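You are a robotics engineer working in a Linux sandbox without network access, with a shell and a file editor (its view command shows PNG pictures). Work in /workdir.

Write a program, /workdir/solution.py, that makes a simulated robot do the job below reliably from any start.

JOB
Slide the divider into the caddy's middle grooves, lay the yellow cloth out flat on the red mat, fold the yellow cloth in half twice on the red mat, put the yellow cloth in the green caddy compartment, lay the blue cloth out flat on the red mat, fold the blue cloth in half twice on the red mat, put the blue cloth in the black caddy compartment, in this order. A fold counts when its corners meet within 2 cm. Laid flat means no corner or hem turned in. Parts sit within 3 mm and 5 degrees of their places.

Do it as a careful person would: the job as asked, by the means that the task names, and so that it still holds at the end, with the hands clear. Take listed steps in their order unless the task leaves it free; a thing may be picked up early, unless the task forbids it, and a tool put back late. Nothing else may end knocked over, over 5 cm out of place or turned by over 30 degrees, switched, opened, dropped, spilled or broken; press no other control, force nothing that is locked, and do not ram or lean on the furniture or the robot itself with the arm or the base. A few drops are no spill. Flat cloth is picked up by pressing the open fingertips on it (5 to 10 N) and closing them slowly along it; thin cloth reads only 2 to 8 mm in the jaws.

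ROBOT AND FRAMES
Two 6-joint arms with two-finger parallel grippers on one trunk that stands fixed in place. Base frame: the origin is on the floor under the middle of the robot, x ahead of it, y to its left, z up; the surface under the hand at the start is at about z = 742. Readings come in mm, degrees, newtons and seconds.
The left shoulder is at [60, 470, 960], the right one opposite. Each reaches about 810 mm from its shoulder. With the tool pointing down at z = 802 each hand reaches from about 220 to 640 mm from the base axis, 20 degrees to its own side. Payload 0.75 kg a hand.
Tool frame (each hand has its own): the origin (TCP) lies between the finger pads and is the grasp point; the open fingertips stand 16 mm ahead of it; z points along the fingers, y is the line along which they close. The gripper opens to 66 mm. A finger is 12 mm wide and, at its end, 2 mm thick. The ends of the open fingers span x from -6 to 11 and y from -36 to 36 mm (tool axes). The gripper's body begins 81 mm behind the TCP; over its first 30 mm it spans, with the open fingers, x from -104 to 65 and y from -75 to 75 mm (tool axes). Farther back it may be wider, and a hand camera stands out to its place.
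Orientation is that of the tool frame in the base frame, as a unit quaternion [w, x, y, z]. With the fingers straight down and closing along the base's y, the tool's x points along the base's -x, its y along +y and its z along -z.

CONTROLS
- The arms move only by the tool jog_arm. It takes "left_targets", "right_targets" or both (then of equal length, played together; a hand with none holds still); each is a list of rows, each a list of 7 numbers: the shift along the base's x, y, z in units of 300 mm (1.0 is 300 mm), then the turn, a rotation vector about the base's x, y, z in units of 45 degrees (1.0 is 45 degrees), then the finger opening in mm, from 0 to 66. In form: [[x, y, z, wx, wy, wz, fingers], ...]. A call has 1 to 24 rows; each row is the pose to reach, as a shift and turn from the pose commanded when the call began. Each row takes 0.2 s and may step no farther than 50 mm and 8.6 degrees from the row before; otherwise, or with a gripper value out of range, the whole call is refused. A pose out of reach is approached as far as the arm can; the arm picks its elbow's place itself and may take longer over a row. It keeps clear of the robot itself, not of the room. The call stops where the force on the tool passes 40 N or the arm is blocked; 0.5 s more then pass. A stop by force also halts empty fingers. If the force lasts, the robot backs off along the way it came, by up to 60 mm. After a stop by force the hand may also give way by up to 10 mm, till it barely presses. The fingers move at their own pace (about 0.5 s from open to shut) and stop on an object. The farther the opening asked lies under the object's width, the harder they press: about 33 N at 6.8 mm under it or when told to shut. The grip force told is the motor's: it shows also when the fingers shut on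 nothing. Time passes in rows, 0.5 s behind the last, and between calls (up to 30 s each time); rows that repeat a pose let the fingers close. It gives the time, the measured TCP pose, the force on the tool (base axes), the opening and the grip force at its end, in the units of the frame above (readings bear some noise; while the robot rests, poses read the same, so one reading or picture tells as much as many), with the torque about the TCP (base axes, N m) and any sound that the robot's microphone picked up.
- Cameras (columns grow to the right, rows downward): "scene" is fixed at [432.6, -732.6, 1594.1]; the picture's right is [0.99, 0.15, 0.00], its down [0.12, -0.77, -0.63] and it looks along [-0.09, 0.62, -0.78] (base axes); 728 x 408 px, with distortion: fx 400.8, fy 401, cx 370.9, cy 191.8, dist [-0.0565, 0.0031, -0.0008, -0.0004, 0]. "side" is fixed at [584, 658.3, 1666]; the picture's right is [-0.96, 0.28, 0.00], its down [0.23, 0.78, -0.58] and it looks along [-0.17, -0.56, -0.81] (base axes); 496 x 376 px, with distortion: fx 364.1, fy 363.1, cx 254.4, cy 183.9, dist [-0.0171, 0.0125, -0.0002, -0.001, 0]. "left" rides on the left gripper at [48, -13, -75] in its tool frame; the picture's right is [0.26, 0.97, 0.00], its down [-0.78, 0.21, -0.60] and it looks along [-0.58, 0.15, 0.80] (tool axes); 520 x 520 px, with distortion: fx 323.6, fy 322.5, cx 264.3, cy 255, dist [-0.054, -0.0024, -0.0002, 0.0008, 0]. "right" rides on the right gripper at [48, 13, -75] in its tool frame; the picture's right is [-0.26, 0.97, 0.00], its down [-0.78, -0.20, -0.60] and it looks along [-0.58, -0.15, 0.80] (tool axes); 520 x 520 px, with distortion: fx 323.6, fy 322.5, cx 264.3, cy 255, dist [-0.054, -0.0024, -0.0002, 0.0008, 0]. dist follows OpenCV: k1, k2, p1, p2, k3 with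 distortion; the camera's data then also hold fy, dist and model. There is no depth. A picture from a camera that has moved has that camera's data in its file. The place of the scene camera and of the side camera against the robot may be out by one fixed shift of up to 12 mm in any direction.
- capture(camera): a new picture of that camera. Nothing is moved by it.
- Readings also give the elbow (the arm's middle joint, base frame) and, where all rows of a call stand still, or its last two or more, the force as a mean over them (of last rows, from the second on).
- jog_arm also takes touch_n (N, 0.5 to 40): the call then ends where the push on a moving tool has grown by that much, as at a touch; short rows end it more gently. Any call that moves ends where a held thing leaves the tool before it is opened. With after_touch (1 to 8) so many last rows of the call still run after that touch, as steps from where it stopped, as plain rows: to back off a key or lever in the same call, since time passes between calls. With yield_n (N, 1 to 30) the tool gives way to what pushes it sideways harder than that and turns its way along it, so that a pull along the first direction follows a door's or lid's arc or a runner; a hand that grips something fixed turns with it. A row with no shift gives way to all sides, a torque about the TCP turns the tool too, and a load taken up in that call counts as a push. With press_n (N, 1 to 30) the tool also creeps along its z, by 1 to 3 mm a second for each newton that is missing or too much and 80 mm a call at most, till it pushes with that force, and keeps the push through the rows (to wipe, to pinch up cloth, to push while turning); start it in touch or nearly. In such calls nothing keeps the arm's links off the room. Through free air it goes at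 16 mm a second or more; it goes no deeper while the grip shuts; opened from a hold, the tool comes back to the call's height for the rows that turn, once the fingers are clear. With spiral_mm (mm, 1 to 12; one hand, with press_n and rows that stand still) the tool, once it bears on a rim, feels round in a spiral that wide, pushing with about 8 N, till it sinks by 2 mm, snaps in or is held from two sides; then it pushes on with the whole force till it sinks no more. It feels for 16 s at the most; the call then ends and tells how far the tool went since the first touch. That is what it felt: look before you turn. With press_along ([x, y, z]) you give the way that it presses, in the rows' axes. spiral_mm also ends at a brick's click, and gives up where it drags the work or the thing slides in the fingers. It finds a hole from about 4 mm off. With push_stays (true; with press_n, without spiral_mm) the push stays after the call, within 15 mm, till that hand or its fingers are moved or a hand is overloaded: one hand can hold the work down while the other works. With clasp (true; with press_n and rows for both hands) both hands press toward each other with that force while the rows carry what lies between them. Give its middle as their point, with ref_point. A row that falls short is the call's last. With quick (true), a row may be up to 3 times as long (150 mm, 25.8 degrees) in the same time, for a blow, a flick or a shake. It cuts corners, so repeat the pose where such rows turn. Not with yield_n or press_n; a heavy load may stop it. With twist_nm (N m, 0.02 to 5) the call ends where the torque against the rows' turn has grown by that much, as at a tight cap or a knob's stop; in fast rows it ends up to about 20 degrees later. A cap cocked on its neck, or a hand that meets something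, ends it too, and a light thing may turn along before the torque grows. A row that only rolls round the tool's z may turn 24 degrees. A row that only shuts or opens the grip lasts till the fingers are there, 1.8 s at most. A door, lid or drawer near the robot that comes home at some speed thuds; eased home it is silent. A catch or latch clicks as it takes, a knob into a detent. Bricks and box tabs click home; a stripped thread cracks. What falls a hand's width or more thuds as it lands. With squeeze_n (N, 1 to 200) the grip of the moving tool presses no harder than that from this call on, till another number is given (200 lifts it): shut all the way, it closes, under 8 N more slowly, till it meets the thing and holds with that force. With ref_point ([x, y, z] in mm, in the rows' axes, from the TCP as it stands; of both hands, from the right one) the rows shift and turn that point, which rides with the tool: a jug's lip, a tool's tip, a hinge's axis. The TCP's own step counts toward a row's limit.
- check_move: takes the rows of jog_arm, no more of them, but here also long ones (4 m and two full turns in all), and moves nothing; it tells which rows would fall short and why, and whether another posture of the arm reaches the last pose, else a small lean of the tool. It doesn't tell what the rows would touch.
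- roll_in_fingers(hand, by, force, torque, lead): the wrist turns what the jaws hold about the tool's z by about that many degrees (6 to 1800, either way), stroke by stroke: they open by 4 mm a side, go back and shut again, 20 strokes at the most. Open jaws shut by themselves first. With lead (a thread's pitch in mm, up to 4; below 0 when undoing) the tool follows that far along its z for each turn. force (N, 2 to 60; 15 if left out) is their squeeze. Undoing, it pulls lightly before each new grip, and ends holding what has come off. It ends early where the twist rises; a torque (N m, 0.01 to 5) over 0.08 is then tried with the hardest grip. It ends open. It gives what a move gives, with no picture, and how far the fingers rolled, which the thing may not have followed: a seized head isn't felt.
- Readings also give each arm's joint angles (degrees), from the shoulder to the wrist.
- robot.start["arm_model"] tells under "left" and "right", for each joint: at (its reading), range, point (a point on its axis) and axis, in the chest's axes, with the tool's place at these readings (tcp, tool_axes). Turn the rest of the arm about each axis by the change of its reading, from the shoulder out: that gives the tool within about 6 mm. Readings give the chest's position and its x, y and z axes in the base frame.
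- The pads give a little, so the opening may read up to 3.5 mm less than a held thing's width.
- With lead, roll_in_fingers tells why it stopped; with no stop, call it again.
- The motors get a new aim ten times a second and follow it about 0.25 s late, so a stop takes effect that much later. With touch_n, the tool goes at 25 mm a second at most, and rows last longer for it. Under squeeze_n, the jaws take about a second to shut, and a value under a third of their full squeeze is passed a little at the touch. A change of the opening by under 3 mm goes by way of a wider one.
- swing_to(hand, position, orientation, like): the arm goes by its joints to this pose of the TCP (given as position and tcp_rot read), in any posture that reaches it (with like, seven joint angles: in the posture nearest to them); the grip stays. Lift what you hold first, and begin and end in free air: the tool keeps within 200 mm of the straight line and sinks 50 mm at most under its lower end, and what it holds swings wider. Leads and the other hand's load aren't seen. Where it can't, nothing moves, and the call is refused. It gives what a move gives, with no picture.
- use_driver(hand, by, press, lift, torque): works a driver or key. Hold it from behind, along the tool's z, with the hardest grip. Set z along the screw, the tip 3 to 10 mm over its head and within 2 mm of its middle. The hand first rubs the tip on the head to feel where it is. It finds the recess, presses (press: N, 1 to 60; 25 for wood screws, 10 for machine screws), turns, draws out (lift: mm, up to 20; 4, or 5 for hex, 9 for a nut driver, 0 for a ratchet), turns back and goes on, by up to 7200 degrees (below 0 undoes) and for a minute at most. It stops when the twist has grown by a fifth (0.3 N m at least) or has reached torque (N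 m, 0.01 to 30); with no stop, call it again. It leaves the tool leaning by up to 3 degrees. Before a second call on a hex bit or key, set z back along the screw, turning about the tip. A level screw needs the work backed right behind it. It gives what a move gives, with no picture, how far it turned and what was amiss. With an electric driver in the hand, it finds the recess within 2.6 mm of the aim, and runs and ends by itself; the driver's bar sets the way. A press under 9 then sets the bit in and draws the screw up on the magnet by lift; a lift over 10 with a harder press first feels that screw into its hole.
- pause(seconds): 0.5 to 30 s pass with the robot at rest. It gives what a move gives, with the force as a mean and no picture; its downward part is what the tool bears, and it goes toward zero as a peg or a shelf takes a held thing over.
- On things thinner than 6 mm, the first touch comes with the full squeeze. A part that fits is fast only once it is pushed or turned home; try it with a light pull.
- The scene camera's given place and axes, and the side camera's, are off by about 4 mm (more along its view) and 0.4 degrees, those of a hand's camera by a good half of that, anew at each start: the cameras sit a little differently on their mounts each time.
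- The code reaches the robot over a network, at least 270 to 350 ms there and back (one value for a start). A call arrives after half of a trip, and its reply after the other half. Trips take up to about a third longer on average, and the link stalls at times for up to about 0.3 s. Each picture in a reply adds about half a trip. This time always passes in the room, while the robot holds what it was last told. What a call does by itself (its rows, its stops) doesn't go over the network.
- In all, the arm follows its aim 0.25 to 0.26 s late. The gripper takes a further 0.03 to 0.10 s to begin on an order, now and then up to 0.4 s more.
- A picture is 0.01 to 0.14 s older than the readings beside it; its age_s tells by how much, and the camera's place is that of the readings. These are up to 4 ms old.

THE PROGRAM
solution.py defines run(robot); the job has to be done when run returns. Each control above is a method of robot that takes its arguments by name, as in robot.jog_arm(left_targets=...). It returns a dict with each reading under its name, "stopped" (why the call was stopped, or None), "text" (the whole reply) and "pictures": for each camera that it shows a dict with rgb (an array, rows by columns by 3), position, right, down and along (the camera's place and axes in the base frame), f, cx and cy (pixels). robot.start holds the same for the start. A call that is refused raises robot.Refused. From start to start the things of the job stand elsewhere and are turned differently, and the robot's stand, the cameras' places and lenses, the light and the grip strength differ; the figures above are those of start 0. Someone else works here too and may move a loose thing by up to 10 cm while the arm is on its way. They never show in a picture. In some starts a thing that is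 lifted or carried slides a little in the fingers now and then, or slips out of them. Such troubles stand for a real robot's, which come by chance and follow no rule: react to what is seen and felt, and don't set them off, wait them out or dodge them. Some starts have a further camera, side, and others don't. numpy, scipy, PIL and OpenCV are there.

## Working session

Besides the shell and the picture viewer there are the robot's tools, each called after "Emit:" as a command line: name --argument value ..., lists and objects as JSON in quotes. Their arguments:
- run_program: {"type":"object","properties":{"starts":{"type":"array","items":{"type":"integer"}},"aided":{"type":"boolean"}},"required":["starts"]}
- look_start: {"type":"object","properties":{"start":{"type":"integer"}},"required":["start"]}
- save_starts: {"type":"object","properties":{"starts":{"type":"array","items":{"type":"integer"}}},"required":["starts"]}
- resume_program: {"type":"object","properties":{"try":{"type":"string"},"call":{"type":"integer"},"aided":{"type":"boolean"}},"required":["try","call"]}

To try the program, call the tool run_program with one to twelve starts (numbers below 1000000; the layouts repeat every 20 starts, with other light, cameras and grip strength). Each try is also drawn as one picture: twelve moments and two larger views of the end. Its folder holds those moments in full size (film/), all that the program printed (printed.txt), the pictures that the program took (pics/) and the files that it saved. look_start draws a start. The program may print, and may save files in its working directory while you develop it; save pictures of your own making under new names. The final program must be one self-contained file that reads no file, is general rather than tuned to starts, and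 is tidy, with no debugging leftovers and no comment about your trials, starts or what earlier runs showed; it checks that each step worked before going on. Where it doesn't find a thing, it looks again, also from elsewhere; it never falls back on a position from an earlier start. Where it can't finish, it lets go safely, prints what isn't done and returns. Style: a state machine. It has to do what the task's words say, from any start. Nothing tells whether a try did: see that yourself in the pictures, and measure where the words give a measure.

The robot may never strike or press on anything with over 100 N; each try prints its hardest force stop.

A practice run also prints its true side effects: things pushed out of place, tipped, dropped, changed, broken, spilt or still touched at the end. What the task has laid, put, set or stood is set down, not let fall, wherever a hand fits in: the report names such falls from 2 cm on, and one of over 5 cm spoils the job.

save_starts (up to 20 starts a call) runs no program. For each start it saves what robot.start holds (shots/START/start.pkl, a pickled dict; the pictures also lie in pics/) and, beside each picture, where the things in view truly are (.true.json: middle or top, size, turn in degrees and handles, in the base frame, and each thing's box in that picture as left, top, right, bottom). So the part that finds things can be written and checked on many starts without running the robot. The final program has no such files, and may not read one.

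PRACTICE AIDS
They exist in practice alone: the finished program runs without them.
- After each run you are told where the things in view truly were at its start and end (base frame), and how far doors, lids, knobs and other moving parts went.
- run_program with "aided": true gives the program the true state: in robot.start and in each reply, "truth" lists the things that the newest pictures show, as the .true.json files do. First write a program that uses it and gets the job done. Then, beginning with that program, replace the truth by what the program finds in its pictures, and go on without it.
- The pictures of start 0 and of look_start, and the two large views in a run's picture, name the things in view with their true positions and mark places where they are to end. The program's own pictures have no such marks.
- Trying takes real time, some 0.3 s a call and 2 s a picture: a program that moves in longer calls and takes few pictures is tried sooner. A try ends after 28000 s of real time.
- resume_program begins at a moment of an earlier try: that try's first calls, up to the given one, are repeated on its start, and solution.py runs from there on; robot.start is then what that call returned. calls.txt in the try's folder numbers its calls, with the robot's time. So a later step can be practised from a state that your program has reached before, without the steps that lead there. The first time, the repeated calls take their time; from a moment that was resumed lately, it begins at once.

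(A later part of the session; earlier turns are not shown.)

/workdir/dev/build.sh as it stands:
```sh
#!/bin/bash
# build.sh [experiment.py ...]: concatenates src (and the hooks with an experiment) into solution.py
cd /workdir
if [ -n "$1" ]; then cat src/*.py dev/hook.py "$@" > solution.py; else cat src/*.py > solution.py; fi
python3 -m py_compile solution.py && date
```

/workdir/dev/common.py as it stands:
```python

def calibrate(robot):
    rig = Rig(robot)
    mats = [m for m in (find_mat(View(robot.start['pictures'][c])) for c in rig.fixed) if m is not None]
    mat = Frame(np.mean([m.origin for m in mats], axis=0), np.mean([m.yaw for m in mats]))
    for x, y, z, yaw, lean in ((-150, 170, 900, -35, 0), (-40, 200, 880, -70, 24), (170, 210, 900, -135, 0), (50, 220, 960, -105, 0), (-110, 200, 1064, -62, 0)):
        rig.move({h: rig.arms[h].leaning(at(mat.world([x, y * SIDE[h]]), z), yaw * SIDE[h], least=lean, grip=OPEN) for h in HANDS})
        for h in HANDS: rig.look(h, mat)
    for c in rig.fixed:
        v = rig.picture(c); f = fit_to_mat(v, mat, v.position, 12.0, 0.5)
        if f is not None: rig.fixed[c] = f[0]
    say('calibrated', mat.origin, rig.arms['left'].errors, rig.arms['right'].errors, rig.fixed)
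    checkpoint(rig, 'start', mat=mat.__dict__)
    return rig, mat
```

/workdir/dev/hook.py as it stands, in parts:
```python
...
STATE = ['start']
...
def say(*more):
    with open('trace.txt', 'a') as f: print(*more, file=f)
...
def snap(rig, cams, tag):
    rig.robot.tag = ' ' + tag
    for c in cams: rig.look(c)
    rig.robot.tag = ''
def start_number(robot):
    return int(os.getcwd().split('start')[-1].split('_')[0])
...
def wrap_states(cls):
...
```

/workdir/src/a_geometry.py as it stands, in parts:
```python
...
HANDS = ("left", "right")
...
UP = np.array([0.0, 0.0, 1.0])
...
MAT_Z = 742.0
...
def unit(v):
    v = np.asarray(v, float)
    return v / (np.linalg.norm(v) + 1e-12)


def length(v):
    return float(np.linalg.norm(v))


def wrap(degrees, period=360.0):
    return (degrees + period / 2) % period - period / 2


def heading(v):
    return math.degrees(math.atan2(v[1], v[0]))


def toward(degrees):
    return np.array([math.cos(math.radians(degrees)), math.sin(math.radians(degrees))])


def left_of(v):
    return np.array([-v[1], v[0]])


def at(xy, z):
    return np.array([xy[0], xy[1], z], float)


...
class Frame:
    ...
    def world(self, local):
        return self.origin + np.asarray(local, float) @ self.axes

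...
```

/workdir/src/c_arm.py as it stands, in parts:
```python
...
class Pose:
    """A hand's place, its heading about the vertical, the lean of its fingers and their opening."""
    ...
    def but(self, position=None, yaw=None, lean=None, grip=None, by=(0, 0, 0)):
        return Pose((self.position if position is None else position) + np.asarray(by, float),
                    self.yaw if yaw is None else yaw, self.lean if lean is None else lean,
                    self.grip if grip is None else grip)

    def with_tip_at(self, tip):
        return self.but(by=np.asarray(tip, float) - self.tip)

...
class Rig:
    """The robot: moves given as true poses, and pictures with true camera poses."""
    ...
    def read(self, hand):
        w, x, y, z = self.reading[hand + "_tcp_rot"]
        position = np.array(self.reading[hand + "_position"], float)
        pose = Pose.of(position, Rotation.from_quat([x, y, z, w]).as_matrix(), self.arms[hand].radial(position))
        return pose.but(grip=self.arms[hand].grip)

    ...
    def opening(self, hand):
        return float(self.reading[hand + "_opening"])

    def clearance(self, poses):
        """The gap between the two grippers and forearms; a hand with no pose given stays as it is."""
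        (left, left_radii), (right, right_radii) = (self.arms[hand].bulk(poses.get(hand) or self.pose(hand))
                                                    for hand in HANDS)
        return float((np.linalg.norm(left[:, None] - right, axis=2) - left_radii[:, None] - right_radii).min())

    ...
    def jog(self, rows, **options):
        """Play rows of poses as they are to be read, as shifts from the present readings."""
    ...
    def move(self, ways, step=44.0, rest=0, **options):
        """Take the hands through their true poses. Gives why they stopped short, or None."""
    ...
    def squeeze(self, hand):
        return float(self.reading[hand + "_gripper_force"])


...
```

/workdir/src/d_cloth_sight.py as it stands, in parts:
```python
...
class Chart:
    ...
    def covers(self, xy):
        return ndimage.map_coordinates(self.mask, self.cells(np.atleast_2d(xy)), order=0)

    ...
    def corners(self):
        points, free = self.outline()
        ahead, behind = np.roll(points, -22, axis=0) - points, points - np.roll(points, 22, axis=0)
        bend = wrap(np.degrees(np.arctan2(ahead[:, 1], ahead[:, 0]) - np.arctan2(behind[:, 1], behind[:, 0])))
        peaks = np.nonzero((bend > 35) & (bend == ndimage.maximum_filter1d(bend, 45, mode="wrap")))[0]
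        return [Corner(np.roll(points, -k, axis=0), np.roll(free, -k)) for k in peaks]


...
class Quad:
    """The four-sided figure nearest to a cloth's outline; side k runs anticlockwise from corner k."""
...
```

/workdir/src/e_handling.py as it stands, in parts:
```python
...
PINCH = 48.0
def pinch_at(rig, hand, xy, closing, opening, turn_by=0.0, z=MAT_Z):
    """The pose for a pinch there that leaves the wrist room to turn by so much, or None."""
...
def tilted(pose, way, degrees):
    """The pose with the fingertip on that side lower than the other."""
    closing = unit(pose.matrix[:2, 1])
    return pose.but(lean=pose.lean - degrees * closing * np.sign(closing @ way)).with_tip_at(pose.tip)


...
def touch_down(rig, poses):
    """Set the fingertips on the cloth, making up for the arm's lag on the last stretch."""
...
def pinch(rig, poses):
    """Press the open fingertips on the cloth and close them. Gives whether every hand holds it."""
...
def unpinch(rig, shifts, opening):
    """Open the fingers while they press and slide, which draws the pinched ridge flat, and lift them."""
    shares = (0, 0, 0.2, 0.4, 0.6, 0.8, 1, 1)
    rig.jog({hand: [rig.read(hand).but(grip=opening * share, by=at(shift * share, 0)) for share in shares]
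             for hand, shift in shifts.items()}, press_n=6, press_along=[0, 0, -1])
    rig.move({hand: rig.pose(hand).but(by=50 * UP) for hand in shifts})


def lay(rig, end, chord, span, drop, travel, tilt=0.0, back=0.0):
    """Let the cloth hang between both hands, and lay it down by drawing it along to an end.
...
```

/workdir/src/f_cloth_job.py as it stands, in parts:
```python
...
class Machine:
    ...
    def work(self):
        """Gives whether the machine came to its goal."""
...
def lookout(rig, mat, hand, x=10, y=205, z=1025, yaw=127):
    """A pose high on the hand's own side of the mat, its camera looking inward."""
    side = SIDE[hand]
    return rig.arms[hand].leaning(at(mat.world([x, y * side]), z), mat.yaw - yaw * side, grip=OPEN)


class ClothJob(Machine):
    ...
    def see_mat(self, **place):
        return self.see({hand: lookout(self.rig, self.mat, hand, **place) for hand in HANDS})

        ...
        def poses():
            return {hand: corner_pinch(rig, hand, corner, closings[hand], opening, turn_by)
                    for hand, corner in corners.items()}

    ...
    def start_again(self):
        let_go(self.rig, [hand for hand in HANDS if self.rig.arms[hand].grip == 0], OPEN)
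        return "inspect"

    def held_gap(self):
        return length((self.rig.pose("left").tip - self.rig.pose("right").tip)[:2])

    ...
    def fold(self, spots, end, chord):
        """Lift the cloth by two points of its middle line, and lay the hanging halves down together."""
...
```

```bash
cd /workdir && cat > dev/e10.py <<'EOF'

_let_go = let_go
def let_go(rig, hands, *a, **k):
    more = any(s in STATE[0] for s in ('fold_twice', 'stow'))
    if more: snap(rig, list(hands), 'held')
    _let_go(rig, hands, *a, **k)
_move = Rig.move
def wrapped(rig, ways, step=44.0, rest=0, **k):
    out = _move(rig, ways, step, rest, **k)
    if rest and any(s in STATE[0] for s in ('fold_twice', 'stow')): snap(rig, rig.fixed, 'hang')
    return out
Rig.move = wrapped

def close(rig, poses, shifts, force=7, steps=6, hold=1):
    if not touch_down(rig, poses): return False
    rows = {}
    for h, p in poses.items():
        now = rig.read(h); s = at(shifts.get(h, (0, 0)), 0)
        rows[h] = [now] * 4 + [now.but(grip=p.grip * (1 - k / steps), by=s * k / steps + unit(s) * 3) for k in range(1, steps + 1) for _ in range(hold)]
        rows[h] += rows[h][-1:] * 2
    rig.jog(rows, press_n=force, squeeze_n=40, press_along=[0, 0, -1])
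    if any(rig.opening(h) > 14 for h in poses): rig.jog({h: [rig.read(h).but(grip=0)] * 3 for h in poses}, press_n=force, press_along=[0, 0, -1])
    slack = [h for h in poses if rig.squeeze(h) < 15 and rig.opening(h) > 0.6]
    if slack: rig.jog({h: [rig.read(h).but(grip=g) for g in (rig.opening(h) + 1.5, 0, 0)] for h in slack})
    return all(map(rig.holds, poses))

def trial(rig, name, spot, inward):
    along = left_of(inward); shift = np.zeros(2); k = {}
    if name[0] == 'P':
        op, bias, static = {'Pa': (48, 3.5, 1), 'Pb': (62, 2.0, 0), 'Pc': (48, 6, 1), 'Pd': (48, 1.2, 1)}[name]
        pose = tilted(pinch_at(rig, 'right', spot + inward * (op / 2 - 7), inward, op), -inward, bias)
        shift = inward * op / 2 * static
    elif name[0] == 'S':
        k = {'Sa': dict(force=10, steps=9, hold=2), 'Sb': dict(force=24)}[name]; op = 62
        pose = pinch_at(rig, 'right', spot + inward * 14, along, op)
    else:
        op = 48; pose = pinch_at(rig, 'right', spot + inward * 16, along, op)
    rig.move({'right': pose.but(by=70 * UP)})
    if name == 'M':
        touch_down(rig, {'right': pose}); now = rig.read('right')
        rig.jog({'right': [now] * 3 + [now.but(by=at(inward * d, 0)) for d in (8, 16, 24, 28, 28)]}, press_n=4, press_along=[0, 0, -1])
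        pose = pose.but(lean=pose.lean + 12 * inward).with_tip_at(at(spot + inward * 11, MAT_Z + 2))
        rig.move({'right': rig.pose('right').but(by=30 * UP)}); snap(rig, ['right'], name + ' swept')
    ok = close(rig, {'right': pose}, {'right': shift}, **k)
    say('TRIAL', name, ok, rig.opening('right'), rig.squeeze('right'))
    now = rig.pose('right')
    snap(rig, ['right'], name + ' shut')
    if ok:
        rig.move({'right': now.but(by=at(inward * 15, 55))}); snap(rig, ['right'] + list(rig.fixed), name + ' lift')
        say('TRIAL   lifted', rig.opening('right'))
        rig.move({'right': [now.but(by=at(-inward * 6, 14)), now.but(by=2 * UP)]}, step=20)
    unpinch(rig, {'right': -shift * 1.4}, op)

def fold_twice(self):
    rig, V = self.rig, self.V
    quad = Quad(self.chart); inward = left_of(unit(quad.edges[1]))
    for name, d in zip(V['trials'], (-85, 85)):
        trial(rig, name, quad.middles[1] + d * unit(quad.edges[1]), inward)
    self.see_mat(); quad = Quad(self.chart); inward = left_of(unit(quad.edges[1]))
    line = [p for p in quad.middles[1] + np.arange(-30, 190)[:, None] * inward if self.chart.covers(p)[0]]
    M, O = line[0], line[-1]
    say('M', M, 'O', O, length(M - O))
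    end = np.array([350, -10])
    if V['offset']:
        self.fold([O - 20 * inward, M + 5 * inward], end, 90)
    else:
        right = tilted(pinch_at(rig, 'right', M + inward * 15, inward, 44), -inward, 3.5)
        tip = at(O - 20 * inward, MAT_Z + 3)
        left = Pose(tip, heading(inward), -33 * inward, PINCH).with_tip_at(tip)
        say('clearance', rig.clearance({'left': left, 'right': right.but(by=at(inward * 22, 0))}))
        rig.move({'left': [left.but(by=at(inward * 90, 150)), left.but(by=80 * UP)], 'right': [right.but(by=at(-inward * 70, 150)), right.but(by=80 * UP)]})
        ok = close(rig, {'left': left, 'right': right}, {'right': inward * 22})
        say('TRIAL fold', ok, rig.opening('left'), rig.opening('right'))
        if ok and lay(rig, end, 90, self.held_gap() + 6, 140, 195, 10):
            let_go(rig, HANDS, 26, MAT_Z + 11, (-14, 0))
        else: self.start_again()
    return 'check_twice'

def stow(self):
    rig, quad = self.rig, Quad(self.chart)
    corner = min(self.chart.corners(), key=lambda c: length(c.tip - quad.corners[0]))
    inward = unit(quad.corners[2] - corner.tip)
    pose = pinch_at(rig, 'right', corner.tip + inward * 22, left_of(inward), 62, -90)
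    rig.move({'left': lookout(rig, self.mat, 'left'), 'right': pose.but(by=100 * UP)})
    snap(rig, ['right'], 'above')
    ok = pinch(rig, {'right': pose}); say('TRIAL T4', ok, rig.opening('right'), rig.squeeze('right'))
    snap(rig, ['right'], 'shut')
    if not ok:
        let_go(rig, ['right'], 62); return 'done'
    now = rig.pose('right'); way = toward(45); yaw = now.yaw + wrap(45 - heading(-inward))
    def P(along, height):
        tip = at(self.compartment + along * way, 747 + height)
        return Pose(tip, yaw, grip=0).with_tip_at(tip)
    rig.move({'right': [now.but(by=at(inward * 40, 110)), now.but(by=at(inward * 100, 260)), P(-85, 255)]}, rest=2)
    rig.move({'right': [P(-85, 195), P(-60, 165), P(0, 85), P(50, 32), P(86, 10)]}, step=24)
    let_go(rig, ['right'], 40, 747 + 7)
    return 'check_stowed'

ClothJob.fold_twice, ClothJob.stow = fold_twice, stow
_limits = ClothJob.LIMITS; ClothJob.LIMITS = dict(fold_twice=1, stow=1); wrap_states(ClothJob); ClothJob.LIMITS = _limits

def experiment(robot):
    k = start_number(robot) % 12
    colour = 'blue' if k % 3 == 1 else 'yellow'
    ClothJob.V = V = dict(release=[1, 1, 2, 1][k % 4], offset=[0, 11][k // 2 % 2], trials=[('Pa', 'Sa'), ('Pb', 'M'), ('Sb', 'Pc'), ('Pd', 'Pa'), ('M', 'Pb')][k % 5])
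    global CLOCK; CLOCK = 385
    rig, mat = calibrate(robot)
    say('variant', colour, V)
    print(colour, ClothJob(rig, mat, colour, mat.world([5 + (108 if colour == 'blue' else -108), -405])).work())
EOF
sed -i 's/ and self.rig.reading\[.clock.\] > 215 and last in/ and self.rig.reading["clock"] > 190 and last in/' src/f_cloth_job.py
bash dev/build.sh dev/common.py dev/e10.py && G="==|Error|TRIAL|MOVE|clearance|M \[|File" python3 dev/fake_states.py 1 2 0 2>&1 | cut -c1-170
```

```text
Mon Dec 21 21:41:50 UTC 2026
== b:inspect1 -> take_any t=16 real=3 17k [131 131 131 131] m1 r1
== b:take_any1 -> draw_out t=28 real=3 
== b:draw_out1 -> take_tail t=44 real=3 
== b:take_tail1 -> take_neighbour t=67 real=4 
== b:take_neighbour1 -> inspect t=91 real=5 
== b:inspect2 -> smooth t=94 real=5 78k [291 271 291 271] m1 r1
== b:smooth1 -> inspect t=114 real=6 
== b:inspect3 -> unroll t=117 real=7 78k [297 265 297 265] m1 r1
== b:unroll1 -> inspect t=126 real=7 
== b:inspect4 -> pull t=129 real=7 82k [297 277 297 277] m1 r1
== b:pull1 -> inspect t=138 real=7 
== b:inspect5 -> fold_once t=141 real=8 88k [297 297 297 297] m1 r1
== b:fold_once1 -> check_once t=161 real=8 
== b:check_once1 -> fold_twice t=165 real=9 44k [149 297 149 297] m1 r1
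TRIAL Pb True 1.3 30.0
TRIAL   lifted 1.3
TRIAL M True 1.3 30.0
TRIAL   lifted 1.3
M [418.  -39.6] O [418.5 108.4] 147.99999999999946
clearance 8.789802697258182
TRIAL fold True 1.3 1.3
== b:fold_twice1 -> check_twice t=229 real=11 
== b:check_twice1 -> stow t=236 real=11 22k [149 149 149 149] m1 r1
TRIAL T4 True 1.3 30.0
== b:stow1 -> check_stowed t=255 real=12 
== b:check_stowed1 -> done t=257 real=12 
== y:inspect1 -> take_any t=16 real=2 17k [131 131 131 131] m1 r1
== y:take_any1 -> draw_out t=28 real=3 
== y:draw_out1 -> take_tail t=44 real=3 
== y:take_tail1 -> take_neighbour t=66 real=4 
== y:take_neighbour1 -> inspect t=90 real=5 
== y:inspect2 -> smooth t=93 real=5 78k [291 271 291 271] m1 r1
== y:smooth1 -> inspect t=112 real=6 
== y:inspect3 -> unroll t=114 real=6 78k [297 265 297 265] m1 r1
== y:unroll1 -> inspect t=124 real=7 
== y:inspect4 -> pull t=126 real=7 82k [297 277 297 277] m1 r1
== y:pull1 -> inspect t=135 real=7 
== y:inspect5 -> fold_once t=138 real=8 88k [297 297 297 297] m1 r1
== y:fold_once1 -> check_once t=157 real=8 
== y:check_once1 -> fold_twice t=162 real=9 44k [149 297 149 297] m1 r1
TRIAL Sb True 1.3 30.0
TRIAL   lifted 1.3
TRIAL Pc True 1.3 30.0
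TRIAL   lifted 1.3
M [417.8 -38.9] O [417.3 109.1] 147.9999999999995
== y:fold_twice1 -> check_twice t=219 real=11 
== y:check_twice1 -> stow t=226 real=11 22k [149 149 149 149] m1 r1
TRIAL T4 True 1.3 30.0
== y:stow1 -> check_stowed t=244 real=12 
== y:check_stowed1 -> done t=247 real=12 
== y:inspect1 -> take_any t=16 real=2 17k [131 131 131 131] m1 r1
== y:take_any1 -> draw_out t=28 real=3 
== y:draw_out1 -> take_tail t=43 real=3 
== y:take_tail1 -> take_neighbour t=65 real=4 
== y:take_neighbour1 -> inspect t=89 real=5 
== y:inspect2 -> smooth t=92 real=5 78k [291 271 291 271] m1 r1
== y:smooth1 -> inspect t=113 real=6 
== y:inspect3 -> unroll t=115 real=6 78k [297 265 297 265] m1 r1
== y:unroll1 -> inspect t=125 real=6 
== y:inspect4 -> pull t=128 real=7 82k [297 277 297 277] m1 r1
== y:pull1 -> inspect t=137 real=7 
== y:inspect5 -> fold_once t=140 real=7 88k [297 297 297 297] m1 r1
== y:fold_once1 -> check_once t=159 real=8 
== y:check_once1 -> fold_twice t=164 real=8 44k [149 297 149 297] m1 r1
TRIAL Pa True 1.3 30.0
TRIAL   lifted 1.3
TRIAL Sa True 1.3 30.0
TRIAL   lifted 1.3
M [418.4 -39.5] O [418.  108.5] 147.9999999999995
clearance 8.789802697258153
TRIAL fold True 1.3 1.3
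== y:fold_twice1 -> check_twice t=224 real=10 
== y:check_twice1 -> stow t=231 real=10 22k [149 149 149 149] m1 r1
TRIAL T4 True 1.3 30.0
== y:stow1 -> check_stowed t=250 real=11 
== y:check_stowed1 -> done t=252 real=11 
blue True

yellow True

yellow True
```

Emit:
run_program --starts '[0,1,2,3,4,5,6,7,8,9,10,11]' --aided true

```text
start 0: the program ran to its end; ended at 247 s after 117 calls; force stops 0; side effects: none; picture: runs/012_start0/film.png
truly, at the start (base frame, mm): divider middle [337.0, -197.0, 770.0], turned 7.0 degrees; yellow cloth middle [369.0, 370.0, 761.0]; red mat top [450.0, 50.0, 742.0], turned -90.0 degrees; green caddy compartment top [347.0, -355.0, 747.0], turned -90.0 degrees; blue cloth middle [588.0, 385.0, 757.0]; black caddy compartment top [563.0, -355.0, 747.0], turned -90.0 degrees; slotted rest middle [337.0, -197.0, 749.0], turned 7.0 degrees; wooden caddy middle [455.0, -355.0, 761.0], turned -90.0 degrees
truly, at the end (base frame, mm): divider middle [337.0, -197.0, 770.0], turned 7.0 degrees; yellow cloth middle [440.0, 44.0, 745.0]; red mat top [450.0, 50.0, 742.0], turned -90.0 degrees; green caddy compartment top [347.0, -355.0, 747.0], turned -90.0 degrees; blue cloth middle [588.0, 385.0, 757.0]; black caddy compartment top [563.0, -355.0, 747.0], turned -90.0 degrees; slotted rest middle [337.0, -197.0, 749.0], turned 7.0 degrees; wooden caddy middle [455.0, -355.0, 761.0], turned -90.0 degrees
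~~~~~~~~~~~~~~~~~~~~~~~~~~~~~~~~~~~~~~~~~~~~~~~~~~~~~~~~~~~~~~~~~~~~~~~~~~~~~~~~~^^
  File "solution.py", line 895, in work
    state = getattr(self, state)()
  File "solution.py", line 1246, in wrapped
    out = f(self); more = ''
  File "solution.py", line 1336, in fold_twice
    trial(rig, name, quad.middles[1] + d * unit(quad.edges[1]), inward)
    ~~~~~^^^^^^^^^^^^^^^^^^^^^^^^^^^^^^^^^^^^^^^^^^^^^^^^^^^^^^^^^^^^^^
  File "solution.py", line 1316, in trial
    rig.move({'right': pose.but(by=70 * UP)})
                       ^^^^^^^^
AttributeError: 'NoneType' object has no attribute 'but'

start 1: the program ran to its end; ended at 387 s after 174 calls; force stops 0; side effects: dusting cloth is still touched; picture: runs/012_start1/film.png
truly, at the start (base frame, mm): divider middle [334.0, -242.0, 770.0], turned 2.0 degrees; yellow cloth middle [319.0, 320.0, 761.0]; red mat top [400.0, 0.0, 742.0], turned -90.0 degrees; green caddy compartment top [297.0, -405.0, 747.0], turned -90.0 degrees; blue cloth middle [538.0, 335.0, 757.0]; black caddy compartment top [513.0, -405.0, 747.0], turned -90.0 degrees; slotted rest middle [334.0, -242.0, 749.0], turned 2.0 degrees
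truly, at the end (base frame, mm): divider middle [334.0, -242.0, 770.0], turned 2.0 degrees; yellow cloth middle [317.0, 323.0, 759.0]; red mat top [400.0, 0.0, 742.0], turned -90.0 degrees; green caddy compartment top [297.0, -405.0, 747.0], turned -90.0 degrees; blue cloth middle [327.0, 5.0, 750.0]; black caddy compartment top [513.0, -405.0, 747.0], turned -90.0 degrees; slotted rest middle [334.0, -242.0, 749.0], turned 2.0 degrees; wooden caddy middle [405.0, -405.0, 761.0], turned -90.0 degrees
blue True

start 2: the program ran to its end; ended at 358 s after 171 calls; force stops 0; side effects: none; picture: runs/012_start2/film.png
truly, at the start (base frame, mm): divider middle [328.0, -244.0, 770.0], turned 5.0 degrees; yellow cloth middle [319.0, 320.0, 761.0]; red mat top [400.0, 0.0, 742.0], turned -90.0 degrees; green caddy compartment top [297.0, -405.0, 747.0], turned -90.0 degrees; blue cloth middle [538.0, 335.0, 757.0]; black caddy compartment top [513.0, -405.0, 747.0], turned -90.0 degrees; slotted rest middle [328.0, -244.0, 749.0], turned 5.0 degrees; wooden caddy middle [405.0, -405.0, 761.0], turned -90.0 degrees
truly, at the end (base frame, mm): divider middle [328.0, -244.0, 770.0], turned 5.0 degrees; yellow cloth middle [439.0, 19.0, 753.0]; red mat top [400.0, 0.0, 742.0], turned -90.0 degrees; green caddy compartment top [297.0, -405.0, 747.0], turned -90.0 degrees; blue cloth middle [538.0, 335.0, 757.0]; black caddy compartment top [513.0, -405.0, 747.0], turned -90.0 degrees; slotted rest middle [328.0, -244.0, 749.0], turned 5.0 degrees; wooden caddy middle [405.0, -405.0, 761.0], turned -90.0 degrees
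yellow True

start 3: the program ran to its end; ended at 452 s after 201 calls; force stops 0; side effects: none; picture: runs/012_start3/film.png
truly, at the start (base frame, mm): divider middle [308.0, -247.0, 770.0], turned -6.0 degrees; yellow cloth middle [319.0, 320.0, 761.0]; red mat top [400.0, 0.0, 742.0], turned -90.0 degrees; green caddy compartment top [297.0, -405.0, 747.0], turned -90.0 degrees; blue cloth middle [538.0, 335.0, 757.0]; black caddy compartment top [513.0, -405.0, 747.0], turned -90.0 degrees; slotted rest middle [308.0, -247.0, 749.0], turned -6.0 degrees; wooden caddy middle [405.0, -405.0, 761.0], turned -90.0 degrees
truly, at the end (base frame, mm): divider middle [308.0, -247.0, 770.0], turned -6.0 degrees; yellow cloth middle [428.0, 16.0, 750.0]; red mat top [400.0, 0.0, 742.0], turned -90.0 degrees; green caddy compartment top [297.0, -405.0, 747.0], turned -90.0 degrees; blue cloth middle [538.0, 335.0, 757.0]; black caddy compartment top [513.0, -405.0, 747.0], turned -90.0 degrees; slotted rest middle [308.0, -247.0, 749.0], turned -6.0 degrees; wooden caddy middle [405.0, -405.0, 761.0], turned -90.0 degrees
yellow True

start 4: the program ran to its end; ended at 406 s after 170 calls; force stops 0; side effects: none; picture: runs/012_start4/film.png
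truly, at the start (base frame, mm): divider middle [459.0, -195.0, 770.0], turned 5.0 degrees; yellow cloth middle [369.0, 370.0, 761.0]; red mat top [450.0, 50.0, 742.0], turned -90.0 degrees; green caddy compartment top [347.0, -355.0, 747.0], turned -90.0 degrees; blue cloth middle [588.0, 385.0, 757.0]; black caddy compartment top [563.0, -355.0, 747.0], turned -90.0 degrees; slotted rest middle [459.0, -195.0, 749.0], turned 5.0 degrees; wooden caddy middle [455.0, -355.0, 761.0], turned -90.0 degrees
truly, at the end (base frame, mm): divider middle [459.0, -195.0, 770.0], turned 5.0 degrees; yellow cloth middle [369.0, 369.0, 760.0]; red mat top [450.0, 50.0, 742.0], turned -90.0 degrees; green caddy compartment top [347.0, -355.0, 747.0], turned -90.0 degrees; blue cloth middle [390.0, 25.0, 745.0]; black caddy compartment top [563.0, -355.0, 747.0], turned -90.0 degrees; slotted rest middle [459.0, -195.0, 749.0], turned 5.0 degrees; wooden caddy middle [455.0, -355.0, 761.0], turned -90.0 degrees
blue True

start 5: the program ran to its end; ended at 338 s after 150 calls; force stops 0; side effects: none; picture: runs/012_start5/film.png
truly, at the start (base frame, mm): divider middle [311.0, -255.0, 770.0], turned 1.0 degrees; yellow cloth middle [319.0, 320.0, 761.0]; red mat top [400.0, 0.0, 742.0], turned -90.0 degrees; green caddy compartment top [297.0, -405.0, 747.0], turned -90.0 degrees; blue cloth middle [538.0, 335.0, 757.0]; black caddy compartment top [513.0, -405.0, 747.0], turned -90.0 degrees; slotted rest middle [311.0, -255.0, 749.0], turned 1.0 degrees
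truly, at the end (base frame, mm): divider middle [311.0, -255.0, 770.0], turned 1.0 degrees; yellow cloth middle [432.0, 36.0, 746.0]; red mat top [400.0, 0.0, 742.0], turned -90.0 degrees; green caddy compartment top [297.0, -405.0, 747.0], turned -90.0 degrees; blue cloth middle [538.0, 335.0, 757.0]; black caddy compartment top [513.0, -405.0, 747.0], turned -90.0 degrees; slotted rest middle [311.0, -255.0, 749.0], turned 1.0 degrees; wooden caddy middle [405.0, -405.0, 761.0], turned -90.0 degrees
~~~~~~~~~~~~~~~~~~~~~~~~~~~~~~~~~~~~~~~~~~~~~~~~~~~~~~~~~~~~~~~~~~~~~~~~~~~~~~~~~^^
  File "solution.py", line 895, in work
    state = getattr(self, state)()
  File "solution.py", line 1246, in wrapped
    out = f(self); more = ''
  File "solution.py", line 1336, in fold_twice
    trial(rig, name, quad.middles[1] + d * unit(quad.edges[1]), inward)
    ~~~~~^^^^^^^^^^^^^^^^^^^^^^^^^^^^^^^^^^^^^^^^^^^^^^^^^^^^^^^^^^^^^^
  File "solution.py", line 1316, in trial
    rig.move({'right': pose.but(by=70 * UP)})
                       ^^^^^^^^
AttributeError: 'NoneType' object has no attribute 'but'

start 6: the program ran to its end; ended at 334 s after 160 calls; force stops 0; side effects: none; picture: runs/012_start6/film.png
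truly, at the start (base frame, mm): divider middle [385.0, -253.0, 770.0], turned 9.0 degrees; yellow cloth middle [319.0, 320.0, 761.0]; red mat top [400.0, 0.0, 742.0], turned -90.0 degrees; green caddy compartment top [297.0, -405.0, 747.0], turned -90.0 degrees; blue cloth middle [538.0, 335.0, 757.0]; black caddy compartment top [513.0, -405.0, 747.0], turned -90.0 degrees; slotted rest middle [385.0, -253.0, 749.0], turned 9.0 degrees; wooden caddy middle [405.0, -405.0, 761.0], turned -90.0 degrees
truly, at the end (base frame, mm): divider middle [385.0, -253.0, 770.0], turned 9.0 degrees; yellow cloth middle [423.0, 32.0, 755.0]; red mat top [400.0, 0.0, 742.0], turned -90.0 degrees; green caddy compartment top [297.0, -405.0, 747.0], turned -90.0 degrees; blue cloth middle [538.0, 335.0, 757.0]; black caddy compartment top [513.0, -405.0, 747.0], turned -90.0 degrees; slotted rest middle [385.0, -253.0, 749.0], turned 9.0 degrees; wooden caddy middle [405.0, -405.0, 761.0], turned -90.0 degrees
, mat, colour, mat.world([5 + (108 if colour == 'blue' else -108), -405])).work())
                  ~~~~~~~~~~~~~~~~~~~~~~~~~~~~~~~~~~~~~~~~~~~~~~~~~~~~~~~~~~~~~~~~~~~~~~~~~~~~~~~~~~~~~~~~~~~^^
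  File "solution.py", line 895, in work
    state = getattr(self, state)()
  File "solution.py", line 1246, in wrapped
    out = f(self); more = ''
  File "solution.py", line 1362, in stow
    rig.move({'left': lookout(rig, self.mat, 'left'), 'right': pose.but(by=100 * UP)})
                                                               ^^^^^^^^
AttributeError: 'NoneType' object has no attribute 'but'

start 7: the program ran to its end; ended at 405 s after 183 calls; force stops 0; side effects: none; picture: runs/012_start7/film.png
truly, at the start (base frame, mm): divider middle [372.0, -252.0, 770.0], turned -2.0 degrees; yellow cloth middle [319.0, 320.0, 761.0]; red mat top [400.0, 0.0, 742.0], turned -90.0 degrees; green caddy compartment top [297.0, -405.0, 747.0], turned -90.0 degrees; blue cloth middle [538.0, 335.0, 757.0]; black caddy compartment top [513.0, -405.0, 747.0], turned -90.0 degrees; slotted rest middle [372.0, -252.0, 749.0], turned -2.0 degrees; wooden caddy middle [405.0, -405.0, 761.0], turned -90.0 degrees
truly, at the end (base frame, mm): divider middle [372.0, -252.0, 770.0], turned -2.0 degrees; yellow cloth middle [311.0, 347.0, 760.0]; red mat top [400.0, 0.0, 742.0], turned -90.0 degrees; green caddy compartment top [297.0, -405.0, 747.0], turned -90.0 degrees; blue cloth middle [430.0, 25.0, 744.0]; black caddy compartment top [513.0, -405.0, 747.0], turned -90.0 degrees; slotted rest middle [372.0, -252.0, 749.0], turned -2.0 degrees
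blue True

start 8: the program ran to its end; ended at 324 s after 156 calls; force stops 0; side effects: none; picture: runs/012_start8/film.png
truly, at the start (base frame, mm): divider middle [326.0, -246.0, 770.0], turned -8.0 degrees; yellow cloth middle [319.0, 320.0, 761.0]; red mat top [400.0, 0.0, 742.0], turned -90.0 degrees; green caddy compartment top [297.0, -405.0, 747.0], turned -90.0 degrees; blue cloth middle [538.0, 335.0, 757.0]; black caddy compartment top [513.0, -405.0, 747.0], turned -90.0 degrees; slotted rest middle [326.0, -246.0, 749.0], turned -8.0 degrees; wooden caddy middle [405.0, -405.0, 761.0], turned -90.0 degrees
truly, at the end (base frame, mm): divider middle [326.0, -246.0, 770.0], turned -8.0 degrees; yellow cloth middle [424.0, 22.0, 759.0]; red mat top [400.0, 0.0, 742.0], turned -90.0 degrees; green caddy compartment top [297.0, -405.0, 747.0], turned -90.0 degrees; blue cloth middle [538.0, 335.0, 757.0]; black caddy compartment top [513.0, -405.0, 747.0], turned -90.0 degrees; slotted rest middle [326.0, -246.0, 749.0], turned -8.0 degrees; wooden caddy middle [405.0, -405.0, 761.0], turned -90.0 degrees
, mat, colour, mat.world([5 + (108 if colour == 'blue' else -108), -405])).work())
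                  ~~~~~~~~~~~~~~~~~~~~~~~~~~~~~~~~~~~~~~~~~~~~~~~~~~~~~~~~~~~~~~~~~~~~~~~~~~~~~~~~~~~~~~~~~~~^^
  File "solution.py", line 895, in work
    state = getattr(self, state)()
  File "solution.py", line 1246, in wrapped
    out = f(self); more = ''
  File "solution.py", line 1362, in stow
    rig.move({'left': lookout(rig, self.mat, 'left'), 'right': pose.but(by=100 * UP)})
                                                               ^^^^^^^^
AttributeError: 'NoneType' object has no attribute 'but'

start 9: the program ran to its end; ended at 387 s after 176 calls; force stops 0; side effects: none; picture: runs/012_start9/film.png
truly, at the start (base frame, mm): divider middle [356.0, -261.0, 770.0], turned 1.0 degrees; yellow cloth middle [319.0, 320.0, 761.0]; red mat top [400.0, 0.0, 742.0], turned -90.0 degrees; green caddy compartment top [297.0, -405.0, 747.0], turned -90.0 degrees; blue cloth middle [538.0, 335.0, 757.0]; black caddy compartment top [513.0, -405.0, 747.0], turned -90.0 degrees; slotted rest middle [356.0, -261.0, 749.0], turned 1.0 degrees; wooden caddy middle [405.0, -405.0, 761.0], turned -90.0 degrees
truly, at the end (base frame, mm): divider middle [356.0, -261.0, 770.0], turned 1.0 degrees; yellow cloth middle [419.0, 40.0, 745.0]; red mat top [400.0, 0.0, 742.0], turned -90.0 degrees; green caddy compartment top [297.0, -405.0, 747.0], turned -90.0 degrees; blue cloth middle [538.0, 335.0, 757.0]; black caddy compartment top [513.0, -405.0, 747.0], turned -90.0 degrees; slotted rest middle [356.0, -261.0, 749.0], turned 1.0 degrees; wooden caddy middle [405.0, -405.0, 761.0], turned -90.0 degrees
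yellow True

start 10: the program ran to its end; ended at 325 s after 153 calls; force stops 0; side effects: none; picture: runs/012_start10/film.png
truly, at the start (base frame, mm): divider middle [356.0, -254.0, 770.0], turned -8.0 degrees; yellow cloth middle [319.0, 320.0, 761.0]; red mat top [400.0, 0.0, 742.0], turned -90.0 degrees; green caddy compartment top [297.0, -405.0, 747.0], turned -90.0 degrees; blue cloth middle [538.0, 335.0, 757.0]; black caddy compartment top [513.0, -405.0, 747.0], turned -90.0 degrees; slotted rest middle [356.0, -254.0, 749.0], turned -8.0 degrees; wooden caddy middle [405.0, -405.0, 761.0], turned -90.0 degrees
truly, at the end (base frame, mm): divider middle [356.0, -254.0, 770.0], turned -8.0 degrees; yellow cloth middle [315.0, 337.0, 760.0]; red mat top [400.0, 0.0, 742.0], turned -90.0 degrees; green caddy compartment top [297.0, -405.0, 747.0], turned -90.0 degrees; blue cloth middle [429.0, 18.0, 754.0]; black caddy compartment top [513.0, -405.0, 747.0], turned -90.0 degrees; slotted rest middle [356.0, -254.0, 749.0], turned -8.0 degrees; wooden caddy middle [405.0, -405.0, 761.0], turned -90.0 degrees
, mat, colour, mat.world([5 + (108 if colour == 'blue' else -108), -405])).work())
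                  ~~~~~~~~~~~~~~~~~~~~~~~~~~~~~~~~~~~~~~~~~~~~~~~~~~~~~~~~~~~~~~~~~~~~~~~~~~~~~~~~~~~~~~~~~~~^^
  File "solution.py", line 895, in work
    state = getattr(self, state)()
  File "solution.py", line 1246, in wrapped
    out = f(self); more = ''
  File "solution.py", line 1362, in stow
    rig.move({'left': lookout(rig, self.mat, 'left'), 'right': pose.but(by=100 * UP)})
                                                               ^^^^^^^^
AttributeError: 'NoneType' object has no attribute 'but'

start 11: the program ran to its end; ended at 247 s after 111 calls; force stops 0; side effects: none; picture: runs/012_start11/film.png
truly, at the start (base frame, mm): divider middle [333.0, -190.0, 770.0], turned 1.0 degrees; yellow cloth middle [369.0, 370.0, 761.0]; red mat top [450.0, 50.0, 742.0], turned -90.0 degrees; green caddy compartment top [347.0, -355.0, 747.0], turned -90.0 degrees; blue cloth middle [588.0, 385.0, 757.0]; black caddy compartment top [563.0, -355.0, 747.0], turned -90.0 degrees; slotted rest middle [333.0, -190.0, 749.0], turned 1.0 degrees; wooden caddy middle [455.0, -355.0, 761.0], turned -90.0 degrees
truly, at the end (base frame, mm): divider middle [333.0, -190.0, 770.0], turned 1.0 degrees; yellow cloth middle [453.0, 40.0, 746.0]; red mat top [450.0, 50.0, 742.0], turned -90.0 degrees; green caddy compartment top [347.0, -355.0, 747.0], turned -90.0 degrees; blue cloth middle [588.0, 385.0, 757.0]; black caddy compartment top [563.0, -355.0, 747.0], turned -90.0 degrees; slotted rest middle [333.0, -190.0, 749.0], turned 1.0 degrees; wooden caddy middle [455.0, -355.0, 761.0], turned -90.0 degrees
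~~~~~~~~~~~~~~~~~~~~~~~~~~~~~~~~~~~~~~~~~~~~~~~~~~~~~~~~~~~~~~~~~~~~~~~~~~~~~~~~~^^
  File "solution.py", line 895, in work
    state = getattr(self, state)()
  File "solution.py", line 1246, in wrapped
    out = f(self); more = ''
  File "solution.py", line 1336, in fold_twice
    trial(rig, name, quad.middles[1] + d * unit(quad.edges[1]), inward)
    ~~~~~^^^^^^^^^^^^^^^^^^^^^^^^^^^^^^^^^^^^^^^^^^^^^^^^^^^^^^^^^^^^^^
  File "solution.py", line 1316, in trial
    rig.move({'right': pose.but(by=70 * UP)})
                       ^^^^^^^^
AttributeError: 'NoneType' object has no attribute 'but'
```

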